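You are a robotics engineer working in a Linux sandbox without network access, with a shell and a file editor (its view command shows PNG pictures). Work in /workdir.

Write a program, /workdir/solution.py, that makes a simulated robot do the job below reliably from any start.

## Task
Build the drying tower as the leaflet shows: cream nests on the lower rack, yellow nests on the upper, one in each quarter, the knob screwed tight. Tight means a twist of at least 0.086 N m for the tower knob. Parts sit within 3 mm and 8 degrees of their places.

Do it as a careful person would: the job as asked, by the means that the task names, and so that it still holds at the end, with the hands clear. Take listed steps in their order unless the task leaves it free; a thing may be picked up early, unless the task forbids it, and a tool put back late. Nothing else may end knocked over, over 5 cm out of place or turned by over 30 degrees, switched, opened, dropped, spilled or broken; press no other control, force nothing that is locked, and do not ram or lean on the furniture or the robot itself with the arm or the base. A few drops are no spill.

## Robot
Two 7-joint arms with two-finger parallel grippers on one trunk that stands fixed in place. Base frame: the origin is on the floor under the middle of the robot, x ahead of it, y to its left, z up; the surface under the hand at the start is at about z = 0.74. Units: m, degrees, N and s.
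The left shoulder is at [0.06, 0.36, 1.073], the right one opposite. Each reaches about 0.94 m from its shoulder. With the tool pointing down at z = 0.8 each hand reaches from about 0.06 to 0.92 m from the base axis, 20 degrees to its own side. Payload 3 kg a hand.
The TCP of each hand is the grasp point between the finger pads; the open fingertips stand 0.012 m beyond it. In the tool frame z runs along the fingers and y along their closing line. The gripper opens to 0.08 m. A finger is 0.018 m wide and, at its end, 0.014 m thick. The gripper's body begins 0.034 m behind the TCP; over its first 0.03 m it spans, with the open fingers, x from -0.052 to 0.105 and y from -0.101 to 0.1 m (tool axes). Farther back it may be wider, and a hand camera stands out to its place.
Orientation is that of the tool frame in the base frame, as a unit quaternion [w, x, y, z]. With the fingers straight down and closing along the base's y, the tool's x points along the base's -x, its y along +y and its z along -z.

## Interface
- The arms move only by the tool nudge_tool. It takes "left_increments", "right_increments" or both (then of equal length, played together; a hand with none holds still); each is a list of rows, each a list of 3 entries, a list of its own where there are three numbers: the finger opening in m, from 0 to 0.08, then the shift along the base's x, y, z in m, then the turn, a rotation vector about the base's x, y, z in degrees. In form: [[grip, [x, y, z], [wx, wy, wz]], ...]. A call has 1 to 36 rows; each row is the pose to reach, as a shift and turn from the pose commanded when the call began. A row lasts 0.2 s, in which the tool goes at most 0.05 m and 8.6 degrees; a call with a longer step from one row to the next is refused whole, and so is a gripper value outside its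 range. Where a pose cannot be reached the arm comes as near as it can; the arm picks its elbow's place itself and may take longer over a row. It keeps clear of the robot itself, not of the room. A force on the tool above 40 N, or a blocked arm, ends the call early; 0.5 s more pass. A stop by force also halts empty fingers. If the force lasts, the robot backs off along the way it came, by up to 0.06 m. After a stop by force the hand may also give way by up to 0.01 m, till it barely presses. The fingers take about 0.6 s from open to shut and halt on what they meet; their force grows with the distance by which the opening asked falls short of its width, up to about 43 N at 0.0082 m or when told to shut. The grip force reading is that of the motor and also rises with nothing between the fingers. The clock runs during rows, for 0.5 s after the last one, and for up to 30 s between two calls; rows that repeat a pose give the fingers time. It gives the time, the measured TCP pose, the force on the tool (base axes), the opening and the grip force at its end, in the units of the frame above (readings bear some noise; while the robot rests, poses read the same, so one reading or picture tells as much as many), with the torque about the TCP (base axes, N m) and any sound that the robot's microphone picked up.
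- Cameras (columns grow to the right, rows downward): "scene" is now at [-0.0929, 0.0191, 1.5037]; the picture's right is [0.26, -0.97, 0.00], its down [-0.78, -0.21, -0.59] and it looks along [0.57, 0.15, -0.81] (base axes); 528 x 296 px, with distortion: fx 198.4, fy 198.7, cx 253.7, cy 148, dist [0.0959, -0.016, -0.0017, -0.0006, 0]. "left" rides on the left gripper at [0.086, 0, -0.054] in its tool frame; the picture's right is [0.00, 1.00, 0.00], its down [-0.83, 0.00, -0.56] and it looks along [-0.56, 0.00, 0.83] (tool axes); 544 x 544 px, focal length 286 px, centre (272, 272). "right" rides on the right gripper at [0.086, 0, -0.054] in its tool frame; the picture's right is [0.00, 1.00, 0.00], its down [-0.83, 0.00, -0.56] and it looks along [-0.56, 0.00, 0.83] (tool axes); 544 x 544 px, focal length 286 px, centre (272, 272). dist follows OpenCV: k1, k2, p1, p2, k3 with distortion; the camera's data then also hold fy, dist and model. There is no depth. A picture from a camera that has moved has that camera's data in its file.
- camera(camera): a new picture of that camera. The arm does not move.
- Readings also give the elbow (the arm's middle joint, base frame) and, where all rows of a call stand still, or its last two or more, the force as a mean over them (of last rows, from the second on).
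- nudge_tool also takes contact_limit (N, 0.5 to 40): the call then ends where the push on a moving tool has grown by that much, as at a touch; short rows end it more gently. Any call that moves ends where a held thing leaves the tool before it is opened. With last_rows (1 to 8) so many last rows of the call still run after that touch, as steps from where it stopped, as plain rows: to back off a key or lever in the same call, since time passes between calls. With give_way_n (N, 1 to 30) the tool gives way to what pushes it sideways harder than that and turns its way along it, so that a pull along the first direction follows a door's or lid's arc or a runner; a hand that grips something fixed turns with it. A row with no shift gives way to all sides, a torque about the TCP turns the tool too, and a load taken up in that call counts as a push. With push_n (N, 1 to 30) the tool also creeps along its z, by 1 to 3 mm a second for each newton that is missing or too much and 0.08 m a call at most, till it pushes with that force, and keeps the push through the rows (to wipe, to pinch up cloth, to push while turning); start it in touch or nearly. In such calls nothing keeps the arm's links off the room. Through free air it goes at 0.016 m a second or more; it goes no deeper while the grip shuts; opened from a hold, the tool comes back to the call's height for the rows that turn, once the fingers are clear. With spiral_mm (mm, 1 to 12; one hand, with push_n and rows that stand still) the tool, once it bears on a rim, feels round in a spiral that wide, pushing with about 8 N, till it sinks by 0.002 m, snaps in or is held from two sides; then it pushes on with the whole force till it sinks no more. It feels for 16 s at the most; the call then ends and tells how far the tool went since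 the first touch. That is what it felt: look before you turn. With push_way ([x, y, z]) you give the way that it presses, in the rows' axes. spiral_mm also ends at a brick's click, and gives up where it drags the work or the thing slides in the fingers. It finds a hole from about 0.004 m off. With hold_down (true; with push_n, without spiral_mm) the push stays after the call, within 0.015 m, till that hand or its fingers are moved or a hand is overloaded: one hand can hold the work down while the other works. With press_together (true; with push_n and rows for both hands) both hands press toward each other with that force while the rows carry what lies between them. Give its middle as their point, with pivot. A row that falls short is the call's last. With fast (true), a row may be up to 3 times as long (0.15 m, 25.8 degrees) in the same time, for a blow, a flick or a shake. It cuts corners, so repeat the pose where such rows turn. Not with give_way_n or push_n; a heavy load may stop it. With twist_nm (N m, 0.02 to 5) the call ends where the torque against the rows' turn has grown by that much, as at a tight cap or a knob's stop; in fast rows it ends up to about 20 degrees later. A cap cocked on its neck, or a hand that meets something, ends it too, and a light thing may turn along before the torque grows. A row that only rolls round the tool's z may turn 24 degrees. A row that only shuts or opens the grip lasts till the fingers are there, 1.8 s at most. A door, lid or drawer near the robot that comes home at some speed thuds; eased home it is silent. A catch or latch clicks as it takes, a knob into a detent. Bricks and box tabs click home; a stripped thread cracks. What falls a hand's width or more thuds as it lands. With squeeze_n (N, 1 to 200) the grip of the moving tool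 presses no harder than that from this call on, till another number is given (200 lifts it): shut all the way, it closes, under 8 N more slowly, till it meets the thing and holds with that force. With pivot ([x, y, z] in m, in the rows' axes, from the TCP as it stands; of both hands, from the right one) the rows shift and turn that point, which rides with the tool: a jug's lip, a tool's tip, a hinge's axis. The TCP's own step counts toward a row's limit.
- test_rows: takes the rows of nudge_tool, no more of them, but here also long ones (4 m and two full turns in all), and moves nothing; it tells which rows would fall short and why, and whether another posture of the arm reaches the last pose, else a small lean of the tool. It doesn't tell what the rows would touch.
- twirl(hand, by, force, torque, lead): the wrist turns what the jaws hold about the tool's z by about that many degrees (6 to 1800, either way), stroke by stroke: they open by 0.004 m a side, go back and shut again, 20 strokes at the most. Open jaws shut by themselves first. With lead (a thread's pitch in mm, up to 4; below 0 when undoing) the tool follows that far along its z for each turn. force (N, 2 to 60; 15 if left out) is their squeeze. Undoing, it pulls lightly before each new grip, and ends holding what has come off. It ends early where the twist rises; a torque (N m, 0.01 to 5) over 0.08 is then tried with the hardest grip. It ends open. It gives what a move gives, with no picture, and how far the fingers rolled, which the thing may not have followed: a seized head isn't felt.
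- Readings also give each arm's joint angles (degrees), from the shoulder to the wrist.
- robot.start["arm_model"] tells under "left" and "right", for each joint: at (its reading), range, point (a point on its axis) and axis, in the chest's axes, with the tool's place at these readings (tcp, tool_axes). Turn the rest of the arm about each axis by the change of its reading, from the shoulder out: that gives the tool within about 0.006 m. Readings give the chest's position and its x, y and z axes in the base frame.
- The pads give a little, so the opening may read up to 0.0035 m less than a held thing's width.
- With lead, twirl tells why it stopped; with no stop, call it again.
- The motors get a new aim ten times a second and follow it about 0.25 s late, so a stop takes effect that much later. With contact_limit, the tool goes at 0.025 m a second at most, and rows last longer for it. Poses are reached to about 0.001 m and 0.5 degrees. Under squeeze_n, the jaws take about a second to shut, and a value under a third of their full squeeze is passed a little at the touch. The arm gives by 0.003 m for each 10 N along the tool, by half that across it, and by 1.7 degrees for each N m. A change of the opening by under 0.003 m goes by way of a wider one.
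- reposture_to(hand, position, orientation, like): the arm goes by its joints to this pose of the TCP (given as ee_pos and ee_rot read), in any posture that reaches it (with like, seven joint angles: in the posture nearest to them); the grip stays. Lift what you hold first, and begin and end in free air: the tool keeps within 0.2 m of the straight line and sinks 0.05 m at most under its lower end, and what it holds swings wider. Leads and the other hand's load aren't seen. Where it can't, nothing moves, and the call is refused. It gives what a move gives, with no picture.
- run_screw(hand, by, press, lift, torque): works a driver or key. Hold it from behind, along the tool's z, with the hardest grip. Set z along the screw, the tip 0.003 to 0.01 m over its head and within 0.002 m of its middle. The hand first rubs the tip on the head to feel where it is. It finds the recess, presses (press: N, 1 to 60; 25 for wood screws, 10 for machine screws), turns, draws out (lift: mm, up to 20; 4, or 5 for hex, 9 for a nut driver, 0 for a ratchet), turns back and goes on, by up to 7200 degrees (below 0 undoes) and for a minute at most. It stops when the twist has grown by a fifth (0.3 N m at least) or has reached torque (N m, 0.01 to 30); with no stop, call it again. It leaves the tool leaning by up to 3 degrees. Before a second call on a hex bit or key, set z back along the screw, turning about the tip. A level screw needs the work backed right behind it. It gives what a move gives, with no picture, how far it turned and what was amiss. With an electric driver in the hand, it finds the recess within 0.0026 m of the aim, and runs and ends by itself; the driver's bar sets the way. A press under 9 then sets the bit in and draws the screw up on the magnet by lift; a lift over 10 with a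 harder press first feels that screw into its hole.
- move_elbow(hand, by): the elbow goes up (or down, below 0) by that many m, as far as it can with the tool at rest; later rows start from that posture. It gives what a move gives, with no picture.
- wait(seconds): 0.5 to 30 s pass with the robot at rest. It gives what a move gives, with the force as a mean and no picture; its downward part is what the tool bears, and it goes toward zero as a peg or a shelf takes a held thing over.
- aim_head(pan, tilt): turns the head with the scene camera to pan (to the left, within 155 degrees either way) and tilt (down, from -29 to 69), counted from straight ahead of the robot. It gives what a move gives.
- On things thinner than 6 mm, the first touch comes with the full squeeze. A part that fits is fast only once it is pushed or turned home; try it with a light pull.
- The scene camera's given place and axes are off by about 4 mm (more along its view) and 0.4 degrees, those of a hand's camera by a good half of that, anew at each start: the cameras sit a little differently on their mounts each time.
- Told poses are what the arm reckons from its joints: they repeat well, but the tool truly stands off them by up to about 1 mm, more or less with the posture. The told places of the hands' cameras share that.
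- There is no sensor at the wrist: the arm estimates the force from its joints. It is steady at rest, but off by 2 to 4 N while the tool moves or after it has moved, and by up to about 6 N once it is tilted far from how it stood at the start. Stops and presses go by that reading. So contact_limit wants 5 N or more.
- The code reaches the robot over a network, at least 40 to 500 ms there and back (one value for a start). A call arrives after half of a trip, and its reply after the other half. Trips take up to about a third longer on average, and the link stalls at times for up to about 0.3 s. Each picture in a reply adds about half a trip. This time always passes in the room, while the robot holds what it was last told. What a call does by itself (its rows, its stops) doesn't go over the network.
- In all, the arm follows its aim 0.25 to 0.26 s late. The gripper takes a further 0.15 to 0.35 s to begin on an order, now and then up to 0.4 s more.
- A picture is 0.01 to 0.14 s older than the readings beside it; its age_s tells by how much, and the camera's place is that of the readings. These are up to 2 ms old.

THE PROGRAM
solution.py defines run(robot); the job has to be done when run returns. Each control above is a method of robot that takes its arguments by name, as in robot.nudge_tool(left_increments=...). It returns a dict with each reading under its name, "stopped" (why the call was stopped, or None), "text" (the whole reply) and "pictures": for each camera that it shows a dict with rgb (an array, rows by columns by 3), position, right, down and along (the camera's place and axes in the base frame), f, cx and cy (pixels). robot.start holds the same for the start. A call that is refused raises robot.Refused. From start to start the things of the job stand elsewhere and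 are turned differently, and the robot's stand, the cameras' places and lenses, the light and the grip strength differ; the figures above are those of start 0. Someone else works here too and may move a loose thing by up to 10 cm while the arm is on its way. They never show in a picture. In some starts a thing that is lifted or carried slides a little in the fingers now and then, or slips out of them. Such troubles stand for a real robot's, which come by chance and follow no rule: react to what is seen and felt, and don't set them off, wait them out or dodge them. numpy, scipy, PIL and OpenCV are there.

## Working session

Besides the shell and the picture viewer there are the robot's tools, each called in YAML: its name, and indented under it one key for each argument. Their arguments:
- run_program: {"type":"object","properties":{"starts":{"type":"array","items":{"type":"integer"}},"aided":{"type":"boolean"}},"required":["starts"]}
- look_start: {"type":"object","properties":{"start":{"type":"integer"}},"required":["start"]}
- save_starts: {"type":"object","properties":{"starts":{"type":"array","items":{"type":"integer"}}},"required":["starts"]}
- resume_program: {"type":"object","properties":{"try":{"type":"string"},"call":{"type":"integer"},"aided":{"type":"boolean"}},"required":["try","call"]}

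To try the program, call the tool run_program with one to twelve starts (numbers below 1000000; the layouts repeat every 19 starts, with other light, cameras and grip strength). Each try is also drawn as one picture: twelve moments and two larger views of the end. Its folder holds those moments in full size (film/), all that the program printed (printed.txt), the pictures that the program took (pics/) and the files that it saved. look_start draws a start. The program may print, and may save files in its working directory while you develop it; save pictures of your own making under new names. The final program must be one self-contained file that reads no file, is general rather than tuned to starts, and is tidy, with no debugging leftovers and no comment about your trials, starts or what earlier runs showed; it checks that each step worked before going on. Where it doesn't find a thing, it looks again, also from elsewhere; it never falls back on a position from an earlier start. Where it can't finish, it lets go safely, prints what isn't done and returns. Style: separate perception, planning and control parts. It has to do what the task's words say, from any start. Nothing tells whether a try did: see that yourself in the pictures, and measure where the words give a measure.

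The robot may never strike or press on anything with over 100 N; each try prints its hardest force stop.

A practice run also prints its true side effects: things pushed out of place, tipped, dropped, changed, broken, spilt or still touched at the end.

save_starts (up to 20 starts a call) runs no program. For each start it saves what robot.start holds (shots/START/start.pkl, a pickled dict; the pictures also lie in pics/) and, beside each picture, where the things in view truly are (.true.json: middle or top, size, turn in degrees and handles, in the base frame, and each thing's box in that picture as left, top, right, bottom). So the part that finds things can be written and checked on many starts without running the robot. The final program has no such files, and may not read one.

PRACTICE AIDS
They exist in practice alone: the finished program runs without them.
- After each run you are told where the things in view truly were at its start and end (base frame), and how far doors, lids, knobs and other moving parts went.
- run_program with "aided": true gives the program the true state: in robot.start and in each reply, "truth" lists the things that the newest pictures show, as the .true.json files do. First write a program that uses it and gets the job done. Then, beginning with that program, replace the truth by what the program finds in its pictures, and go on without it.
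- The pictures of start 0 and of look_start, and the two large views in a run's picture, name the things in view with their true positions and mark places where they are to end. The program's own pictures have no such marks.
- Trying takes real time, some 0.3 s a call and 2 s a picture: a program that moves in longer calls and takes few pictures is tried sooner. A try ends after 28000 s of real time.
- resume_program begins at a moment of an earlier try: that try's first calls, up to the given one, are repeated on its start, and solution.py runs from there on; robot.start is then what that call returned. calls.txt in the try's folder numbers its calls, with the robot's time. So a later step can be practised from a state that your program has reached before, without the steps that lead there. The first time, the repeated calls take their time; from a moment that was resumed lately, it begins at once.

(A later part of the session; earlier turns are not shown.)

View /tmp/m.png

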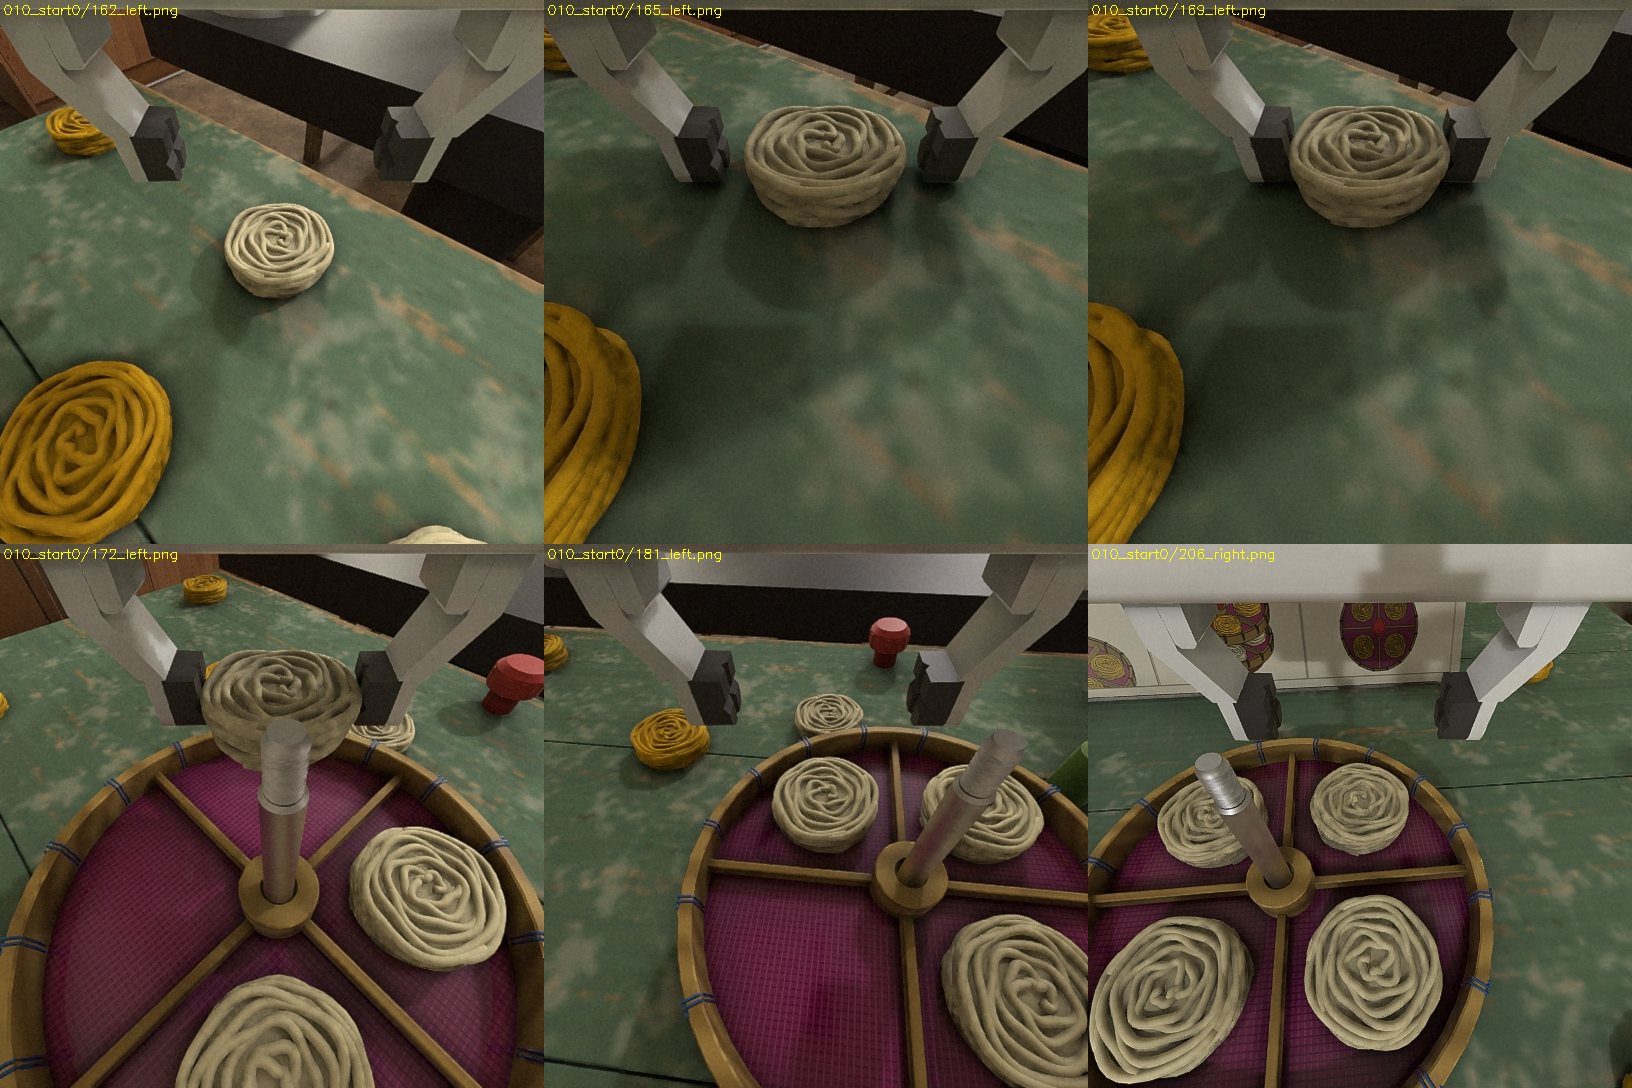

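```bash
cd /workdir && ls && wc -l src/*.py && cat src/0_head.py src/1_perception.py
```

```text
dev
pics
runs
shots
solution.py
src
start0
  106 src/0_head.py
  422 src/1_perception.py
  441 src/2_planning.py
  123 src/3_control.py
  391 src/4_job.py
 1483 total
"""Builds the drying tower: foot, rack, four cream nests, spacer, rack, four yellow nests, knob.

The file has five parts: the kit, perception, planning, control and the job itself.
Lengths are in metres and angles in degrees, in the robot's base frame unless noted.
"""
from dataclasses import dataclass, field, replace
from itertools import combinations, product

import cv2
import numpy as np
from scipy.optimize import least_squares
from scipy.spatial.transform import Rotation

# ======================================================================================
# The kit
# ======================================================================================

TABLE = 0.74
UP = np.array([0.0, 0.0, 1.0])


@dataclass(frozen=True, eq=False)
class Kind:
    """A sort of part: how it looks and how it is gripped."""
    name: str
    count: int
    body: tuple       # stacked cylinders as (radius, bottom, top) over the part's underside
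    grip_z: float     # height of the TCP over the underside
    width: float      # between the shut fingers
    opening: float    # of the fingers on their way down
    squeeze: float    # N

    @property
    def radius(self):
        return max(r for r, _, _ in self.body)

    @property
    def height(self):
        return max(top for _, _, top in self.body)


FOOT = Kind('foot', 1, ((0.070, 0.0025, 0.016), (0.062, 0.0, 0.024)), 0.086, 0.010, 0.050, 35)
RACK = Kind('rack', 2, ((0.090, 0.0, 0.020),), 0.020, 0.027, 0.050, 25)
CREAM = Kind('cream nest', 4, ((0.0255, 0.004, 0.0135), (0.023, 0.0, 0.016)), 0.0155, 0.050, 0.068, 3)
YELLOW = replace(CREAM, name='yellow nest')
SPACER = Kind('spacer', 1, ((0.0128, 0.0, 0.034),), 0.033, 0.025, 0.046, 15)
KNOB = Kind('knob', 1, ((0.0103, 0.0, 0.017), (0.017, 0.017, 0.0295), (0.0126, 0.017, 0.034)),
            0.026, 0.0335, 0.054, 15)
ROD = Kind('rod', 0, ((0.005, 0.024, 0.111),), 0, 0, 0, 0)      # fixed in the foot
KINDS = (FOOT, RACK, CREAM, YELLOW, SPACER, KNOB)
NESTS = (CREAM, YELLOW)
LEAFLET_ORDER = (FOOT, RACK, *[CREAM] * 4, SPACER, RACK, *[YELLOW] * 4, KNOB)

ROD_TIP = TABLE + ROD.height
THREAD_PITCH_MM = 1.25
TIGHT_TWIST = 0.14            # N m: well over what counts as tight, and under what turns the whole tower
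RACK_INSIDE, RACK_FLOOR, HUB_RADIUS = 0.0844, 0.0045, 0.0145
SPOKE_HALF_WIDTH, SPOKE_TOP = 0.0025, 0.0105
NEST_CIRCLE = 0.0525          # the leaflet has the nests this far out, midway between two spokes


@dataclass(eq=False)
class Part:
    """A part with the place of its underside's middle and its orientation."""
    kind: Kind
    pos: np.ndarray
    rot: Rotation = field(default_factory=Rotation.identity)

    @property
    def xy(self):
        return self.pos[:2]

    @property
    def yaw(self):
        return yaw_of(self.rot.apply([1, 0, 0]))

    @property
    def tilt(self):
        return np.degrees(np.arccos(np.clip(self.rot.apply(UP)[2], -1, 1)))


def turn(yaw):
    return Rotation.from_euler('z', yaw, degrees=True)


def heading(yaw):
    return np.array([np.cos(np.radians(yaw)), np.sin(np.radians(yaw))])


def yaw_of(vector):
    return np.degrees(np.arctan2(vector[1], vector[0]))


def wrap(angle, period=360):
    return (angle + period / 2) % period - period / 2


def apart(a, b):
    """Level distance between points, or arrays of them."""
    return np.linalg.norm(np.asarray(a)[..., :2] - np.asarray(b)[..., :2], axis=-1)


def at_height(xy, z):
    return np.array([xy[0], xy[1], z])


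# ======================================================================================
# Perception
# ======================================================================================

def ramp(value, zero, one):
    return np.clip((value - zero) / (one - zero), 0, 1)


# How much a pixel looks like each part, from log(red/green) and log(blue/green) counted from
# the table's paint. A rack is known by its mesh.
COLOURS = {
    FOOT: lambda r, b: ramp(r, 0.17, 0.37) * ramp(r, 0.85, 0.70) * ramp(b, -0.55, -0.35) * ramp(b, 0.30, 0.18),
    RACK: lambda r, b: ramp(r + b, 0.50, 1.00) * ramp(r, 0.40, 0.55) * ramp(r - b, 1.10, 0.90),
    CREAM: lambda r, b: ramp(r, 0.12, 0.21) * ramp(r, 0.42, 0.30) * ramp(b, -0.26, -0.14) * ramp(b, 0.20, 0.10),
    YELLOW: lambda r, b: ramp(b, -0.45, -0.95) * ramp(r, 0.15, 0.30),
    SPACER: lambda r, b: ramp(b, -0.12, -0.32) * ramp(r, 0.28, 0.10),
    KNOB: lambda r, b: ramp(r, 0.55, 0.85) * ramp(r - b, 0.60, 0.85) * ramp(b, -0.40, -0.20),
    'table': lambda r, b: ramp(r, 0.20, 0.12) * ramp(r, -0.25, -0.15) * ramp(np.abs(b), 0.22, 0.14),
}

AREA_CORNER, AREA_SIZE = np.array([0.15, -0.65]), np.array([0.95, 1.45])      # where the hands can work


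@dataclass
class Lens:
    """What is learnt about one hand camera: its shift and turn on the mount, and its colour cast."""
    mount: np.ndarray = field(default_factory=lambda: np.zeros(6))
    paint: np.ndarray = field(default_factory=lambda: np.zeros(2))


class View:
    """One picture of a hand camera, with its geometry."""

    def __init__(self, picture, lens, tcp, opening):
        self.lens, self.tcp = lens, tcp
        self.focal = float(picture['f'])
        self.centre = np.array([picture['cx'], picture['cy']]) - 0.5
        self.told_origin = np.array(picture['position'], float)
        axes = np.array([picture['right'], picture['down'], picture['along']], float).T
        self.told_axes = Rotation.from_matrix(axes).as_matrix()
        rgb = np.asarray(picture['rgb'], np.float32)[..., :3]
        self.light = np.log(rgb.sum(2) + 12)
        logs = np.log(cv2.GaussianBlur(rgb, (0, 0), 0.9) + 3)
        self.chroma = logs[..., [0, 2]] - logs[..., [1]]
        self.chroma[rgb[..., :2].min(2) >= 245] = (0.08, -0.22)      # overexposed: of all parts only cream gets so bright
        rows, columns = np.indices(self.light.shape)
        down, side = (rows - self.centre[1]) / self.focal, np.abs(columns - self.centre[0]) / self.focal
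        between_fingers = side < (opening / 2 - 0.004) / 0.108
        self.clear = (down < 0.22) | (between_fingers & (down < 0.70))
        self.shades = {}
        self.set_mount(lens.mount)

    def set_mount(self, mount, sway=np.zeros(6)):
        """Places the camera; sway is a shift and turn of the whole hand from its told pose."""
        lean = Rotation.from_rotvec(sway[3:]).as_matrix()
        self.axes = lean @ self.told_axes @ Rotation.from_rotvec(mount[3:]).as_matrix()
        self.origin = self.tcp + sway[:3] + lean @ (self.told_origin + self.told_axes @ mount[:3] - self.tcp)

    def shade(self, colour):
        if colour not in self.shades:
            red, blue = np.moveaxis(self.chroma - self.lens.paint, 2, 0)
            self.shades[colour] = COLOURS[colour](red, blue).astype(np.float32)
        return self.shades[colour]

    def small_parts(self):
        """Where nests, spacer or knob are, any of which may hide a rack."""
        if 'small' not in self.shades:
            blobs = (sum(self.shade(kind) for kind in (CREAM, YELLOW, SPACER, KNOB)) > 0.6).astype(np.uint8)
            self.shades['small'] = cv2.dilate(cv2.morphologyEx(blobs, cv2.MORPH_OPEN, disc(5)), disc(2)) > 0
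        return self.shades['small']

    def project(self, points):
        local = (points - self.origin) @ self.axes
        return local[..., :2] / np.maximum(local[..., 2:], 1e-3) * self.focal + self.centre

    def rays(self, pixels):
        flat = (pixels - self.centre) / self.focal
        return np.concatenate([flat, np.ones_like(flat[..., :1])], -1) @ self.axes.T

    def on_table(self, pixels):
        rays = self.rays(pixels)
        return self.origin + rays * (TABLE - self.origin[2]) / rays[..., 2:]

    def sample(self, image, points):
        """The image's values at a grid of points in space; zero outside the picture."""
        pixels = self.project(points).astype(np.float32)
        return cv2.remap(image.astype(np.float32), pixels[..., 0], pixels[..., 1], cv2.INTER_LINEAR)


def level_grid(corner, size, cell, z):
    """Points of a level grid, indexed [x, y]."""
    x, y = np.meshgrid(*(c + np.arange(0, s, cell) for c, s in zip(corner, size)), indexing='ij')
    return np.dstack([x, y, np.full_like(x, z)])


def disc(radius):
    return cv2.getStructuringElement(cv2.MORPH_ELLIPSE, (2 * round(radius) + 1,) * 2)


# ---- Camera calibration from the table's own pattern ----

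def measure_paint(views):
    chroma = np.concatenate([view.chroma[view.clear][::7] for view in views])
    return np.median(chroma[(chroma[:, 0] < 0) & (np.abs(chroma[:, 1] + 0.25) < 0.3)], axis=0)


def table_matches(views):
    """Pixels that show the same speck of the table top, for each pair of views."""
    corner, cell = views[0].tcp[:2] - 0.3, 0.001
    grid = level_grid(corner, (0.6, 0.6), cell, TABLE)
    plans = []
    for view in views:
        light = view.sample(view.light, grid)
        specks = cv2.GaussianBlur(light, (0, 0), 1.2) - cv2.GaussianBlur(light, (0, 0), 6)
        bare = (view.sample(view.shade('table') * view.clear, grid) > 0.5).astype(np.uint8)
        bare = cv2.erode(cv2.morphologyEx(bare, cv2.MORPH_CLOSE, disc(6)), disc(14))
        plans.append((np.clip(128 + 600 * specks, 0, 255).astype(np.uint8), bare))
    matches = []
    for i, j in combinations(range(len(views)), 2):
        (first, bare_first), (second, bare_second) = plans[i], plans[j]
        start = cv2.goodFeaturesToTrack(first, 60, 0.01, 12, mask=bare_first & bare_second, blockSize=9)
        if start is None:
            continue
        there, found, _ = cv2.calcOpticalFlowPyrLK(first, second, start, None, maxLevel=2)
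        back, returned, _ = cv2.calcOpticalFlowPyrLK(second, first, there, None, maxLevel=2)
        good = (found & returned).ravel().astype(bool) & (apart(back, start).ravel() < 0.3)
        spots = [np.c_[corner + p[good, 0, ::-1] * cell, np.full(good.sum(), TABLE)] for p in (start, there)]
        matches.append((i, j, views[i].project(spots[0]), views[j].project(spots[1])))
    return matches


def calibrate(views):
    """Sets the lens that these views share. Returns the median miss of the matches, in pixels."""
    lens = views[0].lens
    lens.paint = measure_paint(views)
    stand = [next(k for k, other in enumerate(views) if np.linalg.norm(other.tcp - view.tcp) < 0.01)
             for view in views]
    spread = np.r_[[0.004] * 3, [0.006] * 3, np.tile([0.0006] * 3 + [0.003] * 3, max(stand) + 1)]
    errors = np.zeros(len(spread))

    def misses(errors):
        values = (errors * spread).reshape(-1, 6)
        for view, k in zip(views, stand):
            view.set_mount(values[0], values[1 + k])
        return np.concatenate([(views[j].project(views[i].on_table(a)) - b).ravel() for i, j, a, b in matches])

    def residuals(errors):
        scaled = misses(errors) / tolerance
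        return np.r_[0.4 * np.sign(scaled) * np.sqrt(np.log1p(scaled ** 2)), errors]

    for view in views:
        view.shades.clear()
    for tolerance in (2.0, 0.5, 0.3):
        matches = table_matches(views)
        if sum(len(match[2]) for match in matches) < 40:
            return np.inf
        errors = least_squares(residuals, errors, max_nfev=20).x
        miss = np.median(np.abs(misses(errors)))
    lens.mount = (errors * spread)[:6]
    for view in views:
        view.set_mount(lens.mount)
    return miss


# ---- Parts: their outlines along the camera's rays, and fitting these to a picture ----

def crossings(part, view, rays):
    """A function that gives where the rays cross a given height, in the part's own frame."""
    axes = part.rot.as_matrix()
    origin, rays = (view.origin - part.pos) @ axes, rays @ axes
    slope = rays[:, :2] / np.where(np.abs(rays[:, 2:]) < 1e-6, 1e-6, rays[:, 2:])
    return lambda z: origin[:2] + slope * (z - origin[2])


def off_cylinder(cross, radius, bottom, top):
    """By how much each ray misses a cylinder; negative where it hits."""
    a, run = cross(bottom), cross(top) - cross(bottom)
    along = np.clip(-(a * run).sum(1) / ((run * run).sum(1) + 1e-12), 0, 1)
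    return np.hypot(*(a + along[:, None] * run).T) - radius


def off_body(part, view, rays):
    cross = crossings(part, view, rays)
    return np.min([off_cylinder(cross, *cylinder) for cylinder in part.kind.body], axis=0)


def off_colour(part, view, rays):
    """By how much each ray misses what is seen of the part in its own colour."""
    if part.kind is not RACK:
        return off_body(part, view, rays)
    cross = crossings(part, view, rays)
    low, high = cross(RACK_FLOOR), cross(SPOKE_TOP)
    off_spokes = np.maximum(np.minimum(low, high), -np.maximum(low, high)).min(1) - SPOKE_HALF_WIDTH
    return np.max([np.hypot(*low.T) - RACK_INSIDE, np.hypot(*cross(RACK.height).T) - RACK_INSIDE,
                   -off_cylinder(cross, HUB_RADIUS, RACK_FLOOR, RACK.height), -off_spokes], axis=0)


@dataclass
class Patch:
    """The usable pixels round a part."""
    rays: np.ndarray
    colour: np.ndarray
    table: np.ndarray
    seen: float       # share of the part that is in the picture and not hidden


def patch_round(part, view, covers):
    reach = part.kind.radius + 0.015
    box = part.rot.apply(list(product((-reach, reach), (-reach, reach), (0, part.kind.height)))) + part.pos
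    corners = np.clip(view.project(box), -300, 850)
    low, high = corners.min(0).astype(int), corners.max(0).astype(int) + 1
    step = max(1, int(np.sqrt(np.prod(high - low) / 15000)))
    pixels = np.mgrid[low[0]:high[0]:step, low[1]:high[1]:step].reshape(2, -1).T
    rays = view.rays(pixels)
    inside = np.clip(pixels, 0, np.array(view.clear.shape[::-1]) - 1)
    index = inside[:, 1], inside[:, 0]
    usable = (inside == pixels).all(1) & view.clear[index]
    for cover in covers:
        usable &= off_body(cover, view, rays) > 0.003
    body = off_body(part, view, rays) < 0
    seen = (body & usable).sum() / max(body.sum(), 1)
    if part.kind is RACK:
        usable &= ~view.small_parts()[index]
    return Patch(rays[usable], view.shade(part.kind)[index][usable], view.shade('table')[index][usable], seen)


@dataclass
class Sighting:
    part: Part
    match: float      # 1 where the colour fills the outline and ends at it
    seen: float
    on_table: float   # share of table top round the outline
    distance: float

    @property
    def good(self):
        return self.match > 0.72 and self.seen > 0.3


def quality(sighting):
    return sighting.match + 0.3 * sighting.seen - 0.3 * sighting.distance


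def level_moves(kind):
    """The ways that a standing part can be off: rows of a shift and a rotation vector."""
    return np.diag([0.01, 0.01, 0, 0, 0, 0.15])[[0, 1, 5] if kind is RACK else [0, 1]]


def moved(part, change):
    return Part(part.kind, part.pos + change[:3], Rotation.from_rotvec(change[3:]) * part.rot)


def fit(part, view, covers=(), moves=None):
    """Moves a guess till its outline fits the picture. Covers are parts that may hide it."""
    moves = level_moves(part.kind) if moves is None else moves
    guess, amounts = part, np.zeros(len(moves))
    distance = np.linalg.norm(part.pos - view.origin)
    pixel = distance / view.focal
    for blur in (0.003, 0.0015, max(0.0005, pixel)):
        patch = patch_round(part, view, covers)
        near = np.flatnonzero(np.abs(off_colour(part, view, patch.rays)) < 4 * blur)
        if len(near) < 30:
            return Sighting(part, 0, 0, 0, distance)
        near = near[::len(near) // 3000 + 1]

        def residuals(amounts):
            off = off_colour(moved(guess, amounts @ moves), view, patch.rays[near])
            return np.r_[0.5 - 0.5 * np.tanh(off / blur) - patch.colour[near], 0.5 * amounts]

        amounts = least_squares(residuals, amounts, loss='soft_l1', f_scale=0.3, xtol=1e-3, max_nfev=15).x
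        part = moved(guess, amounts @ moves)
    off, edge = off_colour(part, view, patch.rays), max(0.001, pixel)
    outline = off_body(part, view, patch.rays)
    match = share(patch.colour, (off < -edge) & (off > -0.008)) - share(patch.colour, (off > edge) & (off < 0.004 + edge))
    return Sighting(part, match, patch.seen, share(patch.table, (outline > 0.003) & (outline < 0.012)), distance)


def share(values, where):
    return values[where].mean() if where.any() else 0.0


def rod_shows(rack, view):
    """Whether the rod stands out of a held rack's hub, hiding the mesh behind it."""
    heights = RACK.height + np.linspace(0.006, 0.011, 6)
    points = rack.pos + np.outer(heights, rack.rot.apply(UP))
    return view.sample(view.shade(RACK), points[None]).mean() < 0.4


def spoke_yaw(view, pos):
    """The direction of a rack's spokes, within a quarter turn."""
    angles, radii = np.meshgrid(np.radians(np.arange(360)), np.arange(0.022, 0.07, 0.002))
    ring = pos + np.dstack([radii * np.cos(angles), radii * np.sin(angles), np.full_like(radii, 0.007)])
    wood = view.sample((1 - view.shade(RACK)) * view.clear * ~view.small_parts(), ring).reshape(-1, 90).sum(0)
    return int(np.argmax(sum(np.roll(wood, k) for k in range(-3, 4))))


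def detect(kind, view, base=TABLE, covers=()):
    """All sightings of such parts that stand at the height base."""
    cell = 0.0025
    grid = level_grid(AREA_CORNER, AREA_SIZE, cell, base + kind.height / 2)
    colour = view.sample(view.shade(kind) * view.clear, grid)
    inner, outer = disc(kind.radius / cell), disc(kind.radius / cell * 1.4)
    within, whole = (cv2.filter2D(colour, -1, kernel.astype(np.float32), borderType=cv2.BORDER_CONSTANT)
                     for kernel in (inner, outer))
    score = within / inner.sum() - (whole - within) / (outer.sum() - inner.sum())
    sightings = []
    for _ in range(kind.count + 3):
        peak = np.unravel_index(np.argmax(score), score.shape)
        if score[peak] < 0.3:
            break
        score[apart(grid, grid[peak]) < 1.5 * kind.radius + 0.005] = 0
        pos = at_height(grid[peak], base)
        sighting = fit(Part(kind, pos, turn(spoke_yaw(view, pos) if kind is RACK else 0)), view, covers)
        if sighting.good:
            sightings.append(sighting)
    return sightings


def support(part, views, covers):
    """How well a part matches in all pictures that should show it, the nearer and fuller counting more."""
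    sightings = [fit(part, view, covers) for view in views if patch_round(part, view, covers).seen > 0.4]
    weights = [sighting.seen ** 4 / sighting.distance ** 2 for sighting in sightings]
    matches = [sighting.match * (apart(sighting.part.pos, part.pos) < 0.015) for sighting in sightings]
    return np.dot(matches, weights) / sum(weights) if sum(weights) else 0.0


def confirmed(sightings, views, covers):
    """The parts that the other pictures bear out, best first."""
    parts = []
    for sighting in sorted(sightings, key=quality, reverse=True):
        part = sighting.part
        if all(other.kind is not part.kind or np.linalg.norm(other.pos - part.pos) > 0.018 for other in parts):
            parts.append(part)
    rated = sorted(((support(part, views, covers), part) for part in parts), key=lambda pair: -pair[0])
    return [part for rating, part in rated if rating > 0.68]


def find_on_table(kind, views, covers):
    sightings = [sighting for view in views for sighting in detect(kind, view, covers=covers)]
    return confirmed([sighting for sighting in sightings if sighting.on_table > 0.3], views, covers)


def find_in_rack(kind, rack, views, covers):
    sightings = [sighting for view in views for sighting in detect(kind, view, rack.pos[2] + RACK_FLOOR, covers)]
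    inside = RACK_INSIDE - kind.radius + 0.008
    return confirmed([sighting for sighting in sightings if apart(sighting.part.pos, rack.pos) < inside], views, covers)


def find_on_rod(kind, rod, lowest, views):
    """A part that sits or hangs on the rod, not under the height lowest; or None."""
    moves, found = np.vstack([level_moves(kind) / 4, [0, 0, 0.01, 0, 0, 0]]), []
    for view, z in product(views, np.arange(lowest, ROD_TIP + 0.005, 0.012)):
        pos = at_height(rod.pos, z)
        sighting = fit(Part(kind, pos, turn(spoke_yaw(view, pos) if kind is RACK else 0)), view, [rod], moves)
        if sighting.good and apart(sighting.part.pos, pos) < 0.012 and sighting.part.pos[2] > lowest - 0.008:
            found.append(sighting)
    return next(iter(confirmed(found, views, [rod])), None)


# ---- Everything else on and round the table ----

def accounted_for(view, parts):
    """The pixels that show the table top or one of these parts."""
    pixels = np.indices(view.clear.shape)[::-1, ::2, ::2].reshape(2, -1).T
    rays = view.rays(pixels)
    known = np.zeros(len(rays), bool)
    for part in parts:
        known |= off_body(part, view, rays) < 0.006
    size = view.clear.shape[::-1]
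    known = cv2.resize(known.reshape(size[1] // 2, -1).astype(np.uint8), size, interpolation=cv2.INTER_NEAREST)
    return ((known > 0) | (view.shade('table') > 0.5)) & view.clear


class Room:
    """Free space, in level slices: what a camera has seen the table through, and all above that."""
    CELL, STEP, LEVELS = 0.005, 0.02, 15

    def __init__(self, views, parts):
        masks = [accounted_for(view, parts) for view in views]
        self.grid = level_grid(AREA_CORNER, AREA_SIZE, self.CELL, TABLE)
        free = np.zeros(self.grid.shape[:2], np.uint8)
        self.slices = []
        for level in range(self.LEVELS):
            for view, mask in zip(views, masks):
                free |= view.sample(mask, self.grid + UP * level * self.STEP) > 0.5
            free = cv2.morphologyEx(cv2.morphologyEx(free, cv2.MORPH_CLOSE, disc(2)), cv2.MORPH_OPEN, disc(3))
            if level == 0:
                self.bare = self.depth(free)
                free |= self.overhang(free)
            self.slices.append(self.depth(free))
        self.slices = np.array(self.slices + [np.ones(free.shape)])

    def overhang(self, top):
        """The cells that a hand may hang over: a strip round the table, and all on the robot's side."""
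        if not top.any():
            return top
        table = cv2.fillConvexPoly(np.zeros_like(top), cv2.convexHull(cv2.findNonZero(top)), 1)
        near_edge = np.median(top.argmax(0)[top.any(0)])
        depth = self.depth(table)
        return ((depth < 0.015) & (depth > -0.05)) | (np.arange(len(top)) < near_edge + 3)[:, None]

    def depth(self, inside):
        """How far each cell is inside a region; negative outside."""
        inner, outer = (cv2.distanceTransform(mask, cv2.DIST_L2, 5) for mask in (inside, 1 - inside))
        return np.where(inside, inner - 0.5, 0.5 - outer) * self.CELL

    def cell(self, points):
        index = np.rint((points[..., :2] - AREA_CORNER) / self.CELL).astype(int)
        return tuple(np.moveaxis(np.clip(index, 0, np.array(self.bare.shape) - 1), -1, 0))

    def gap(self, points):
        level = np.clip((points[..., 2] - TABLE) // self.STEP, 0, self.LEVELS).astype(int)
        return self.slices[(level, *self.cell(points))]

    def strangers(self, view, parts, xy, reach):
        """Whether the picture shows an unknown thing near a place, where the table was bare."""
        grid = level_grid(xy - reach, (2 * reach, 2 * reach), 0.002, TABLE)
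        unknown = view.sample(view.clear & ~accounted_for(view, parts), grid) > 0.5
        unknown &= (self.bare[self.cell(grid)] > 0.015) & (apart(grid, xy) < reach)
        return cv2.erode(unknown.astype(np.uint8), disc(5), borderValue=0).any()
```

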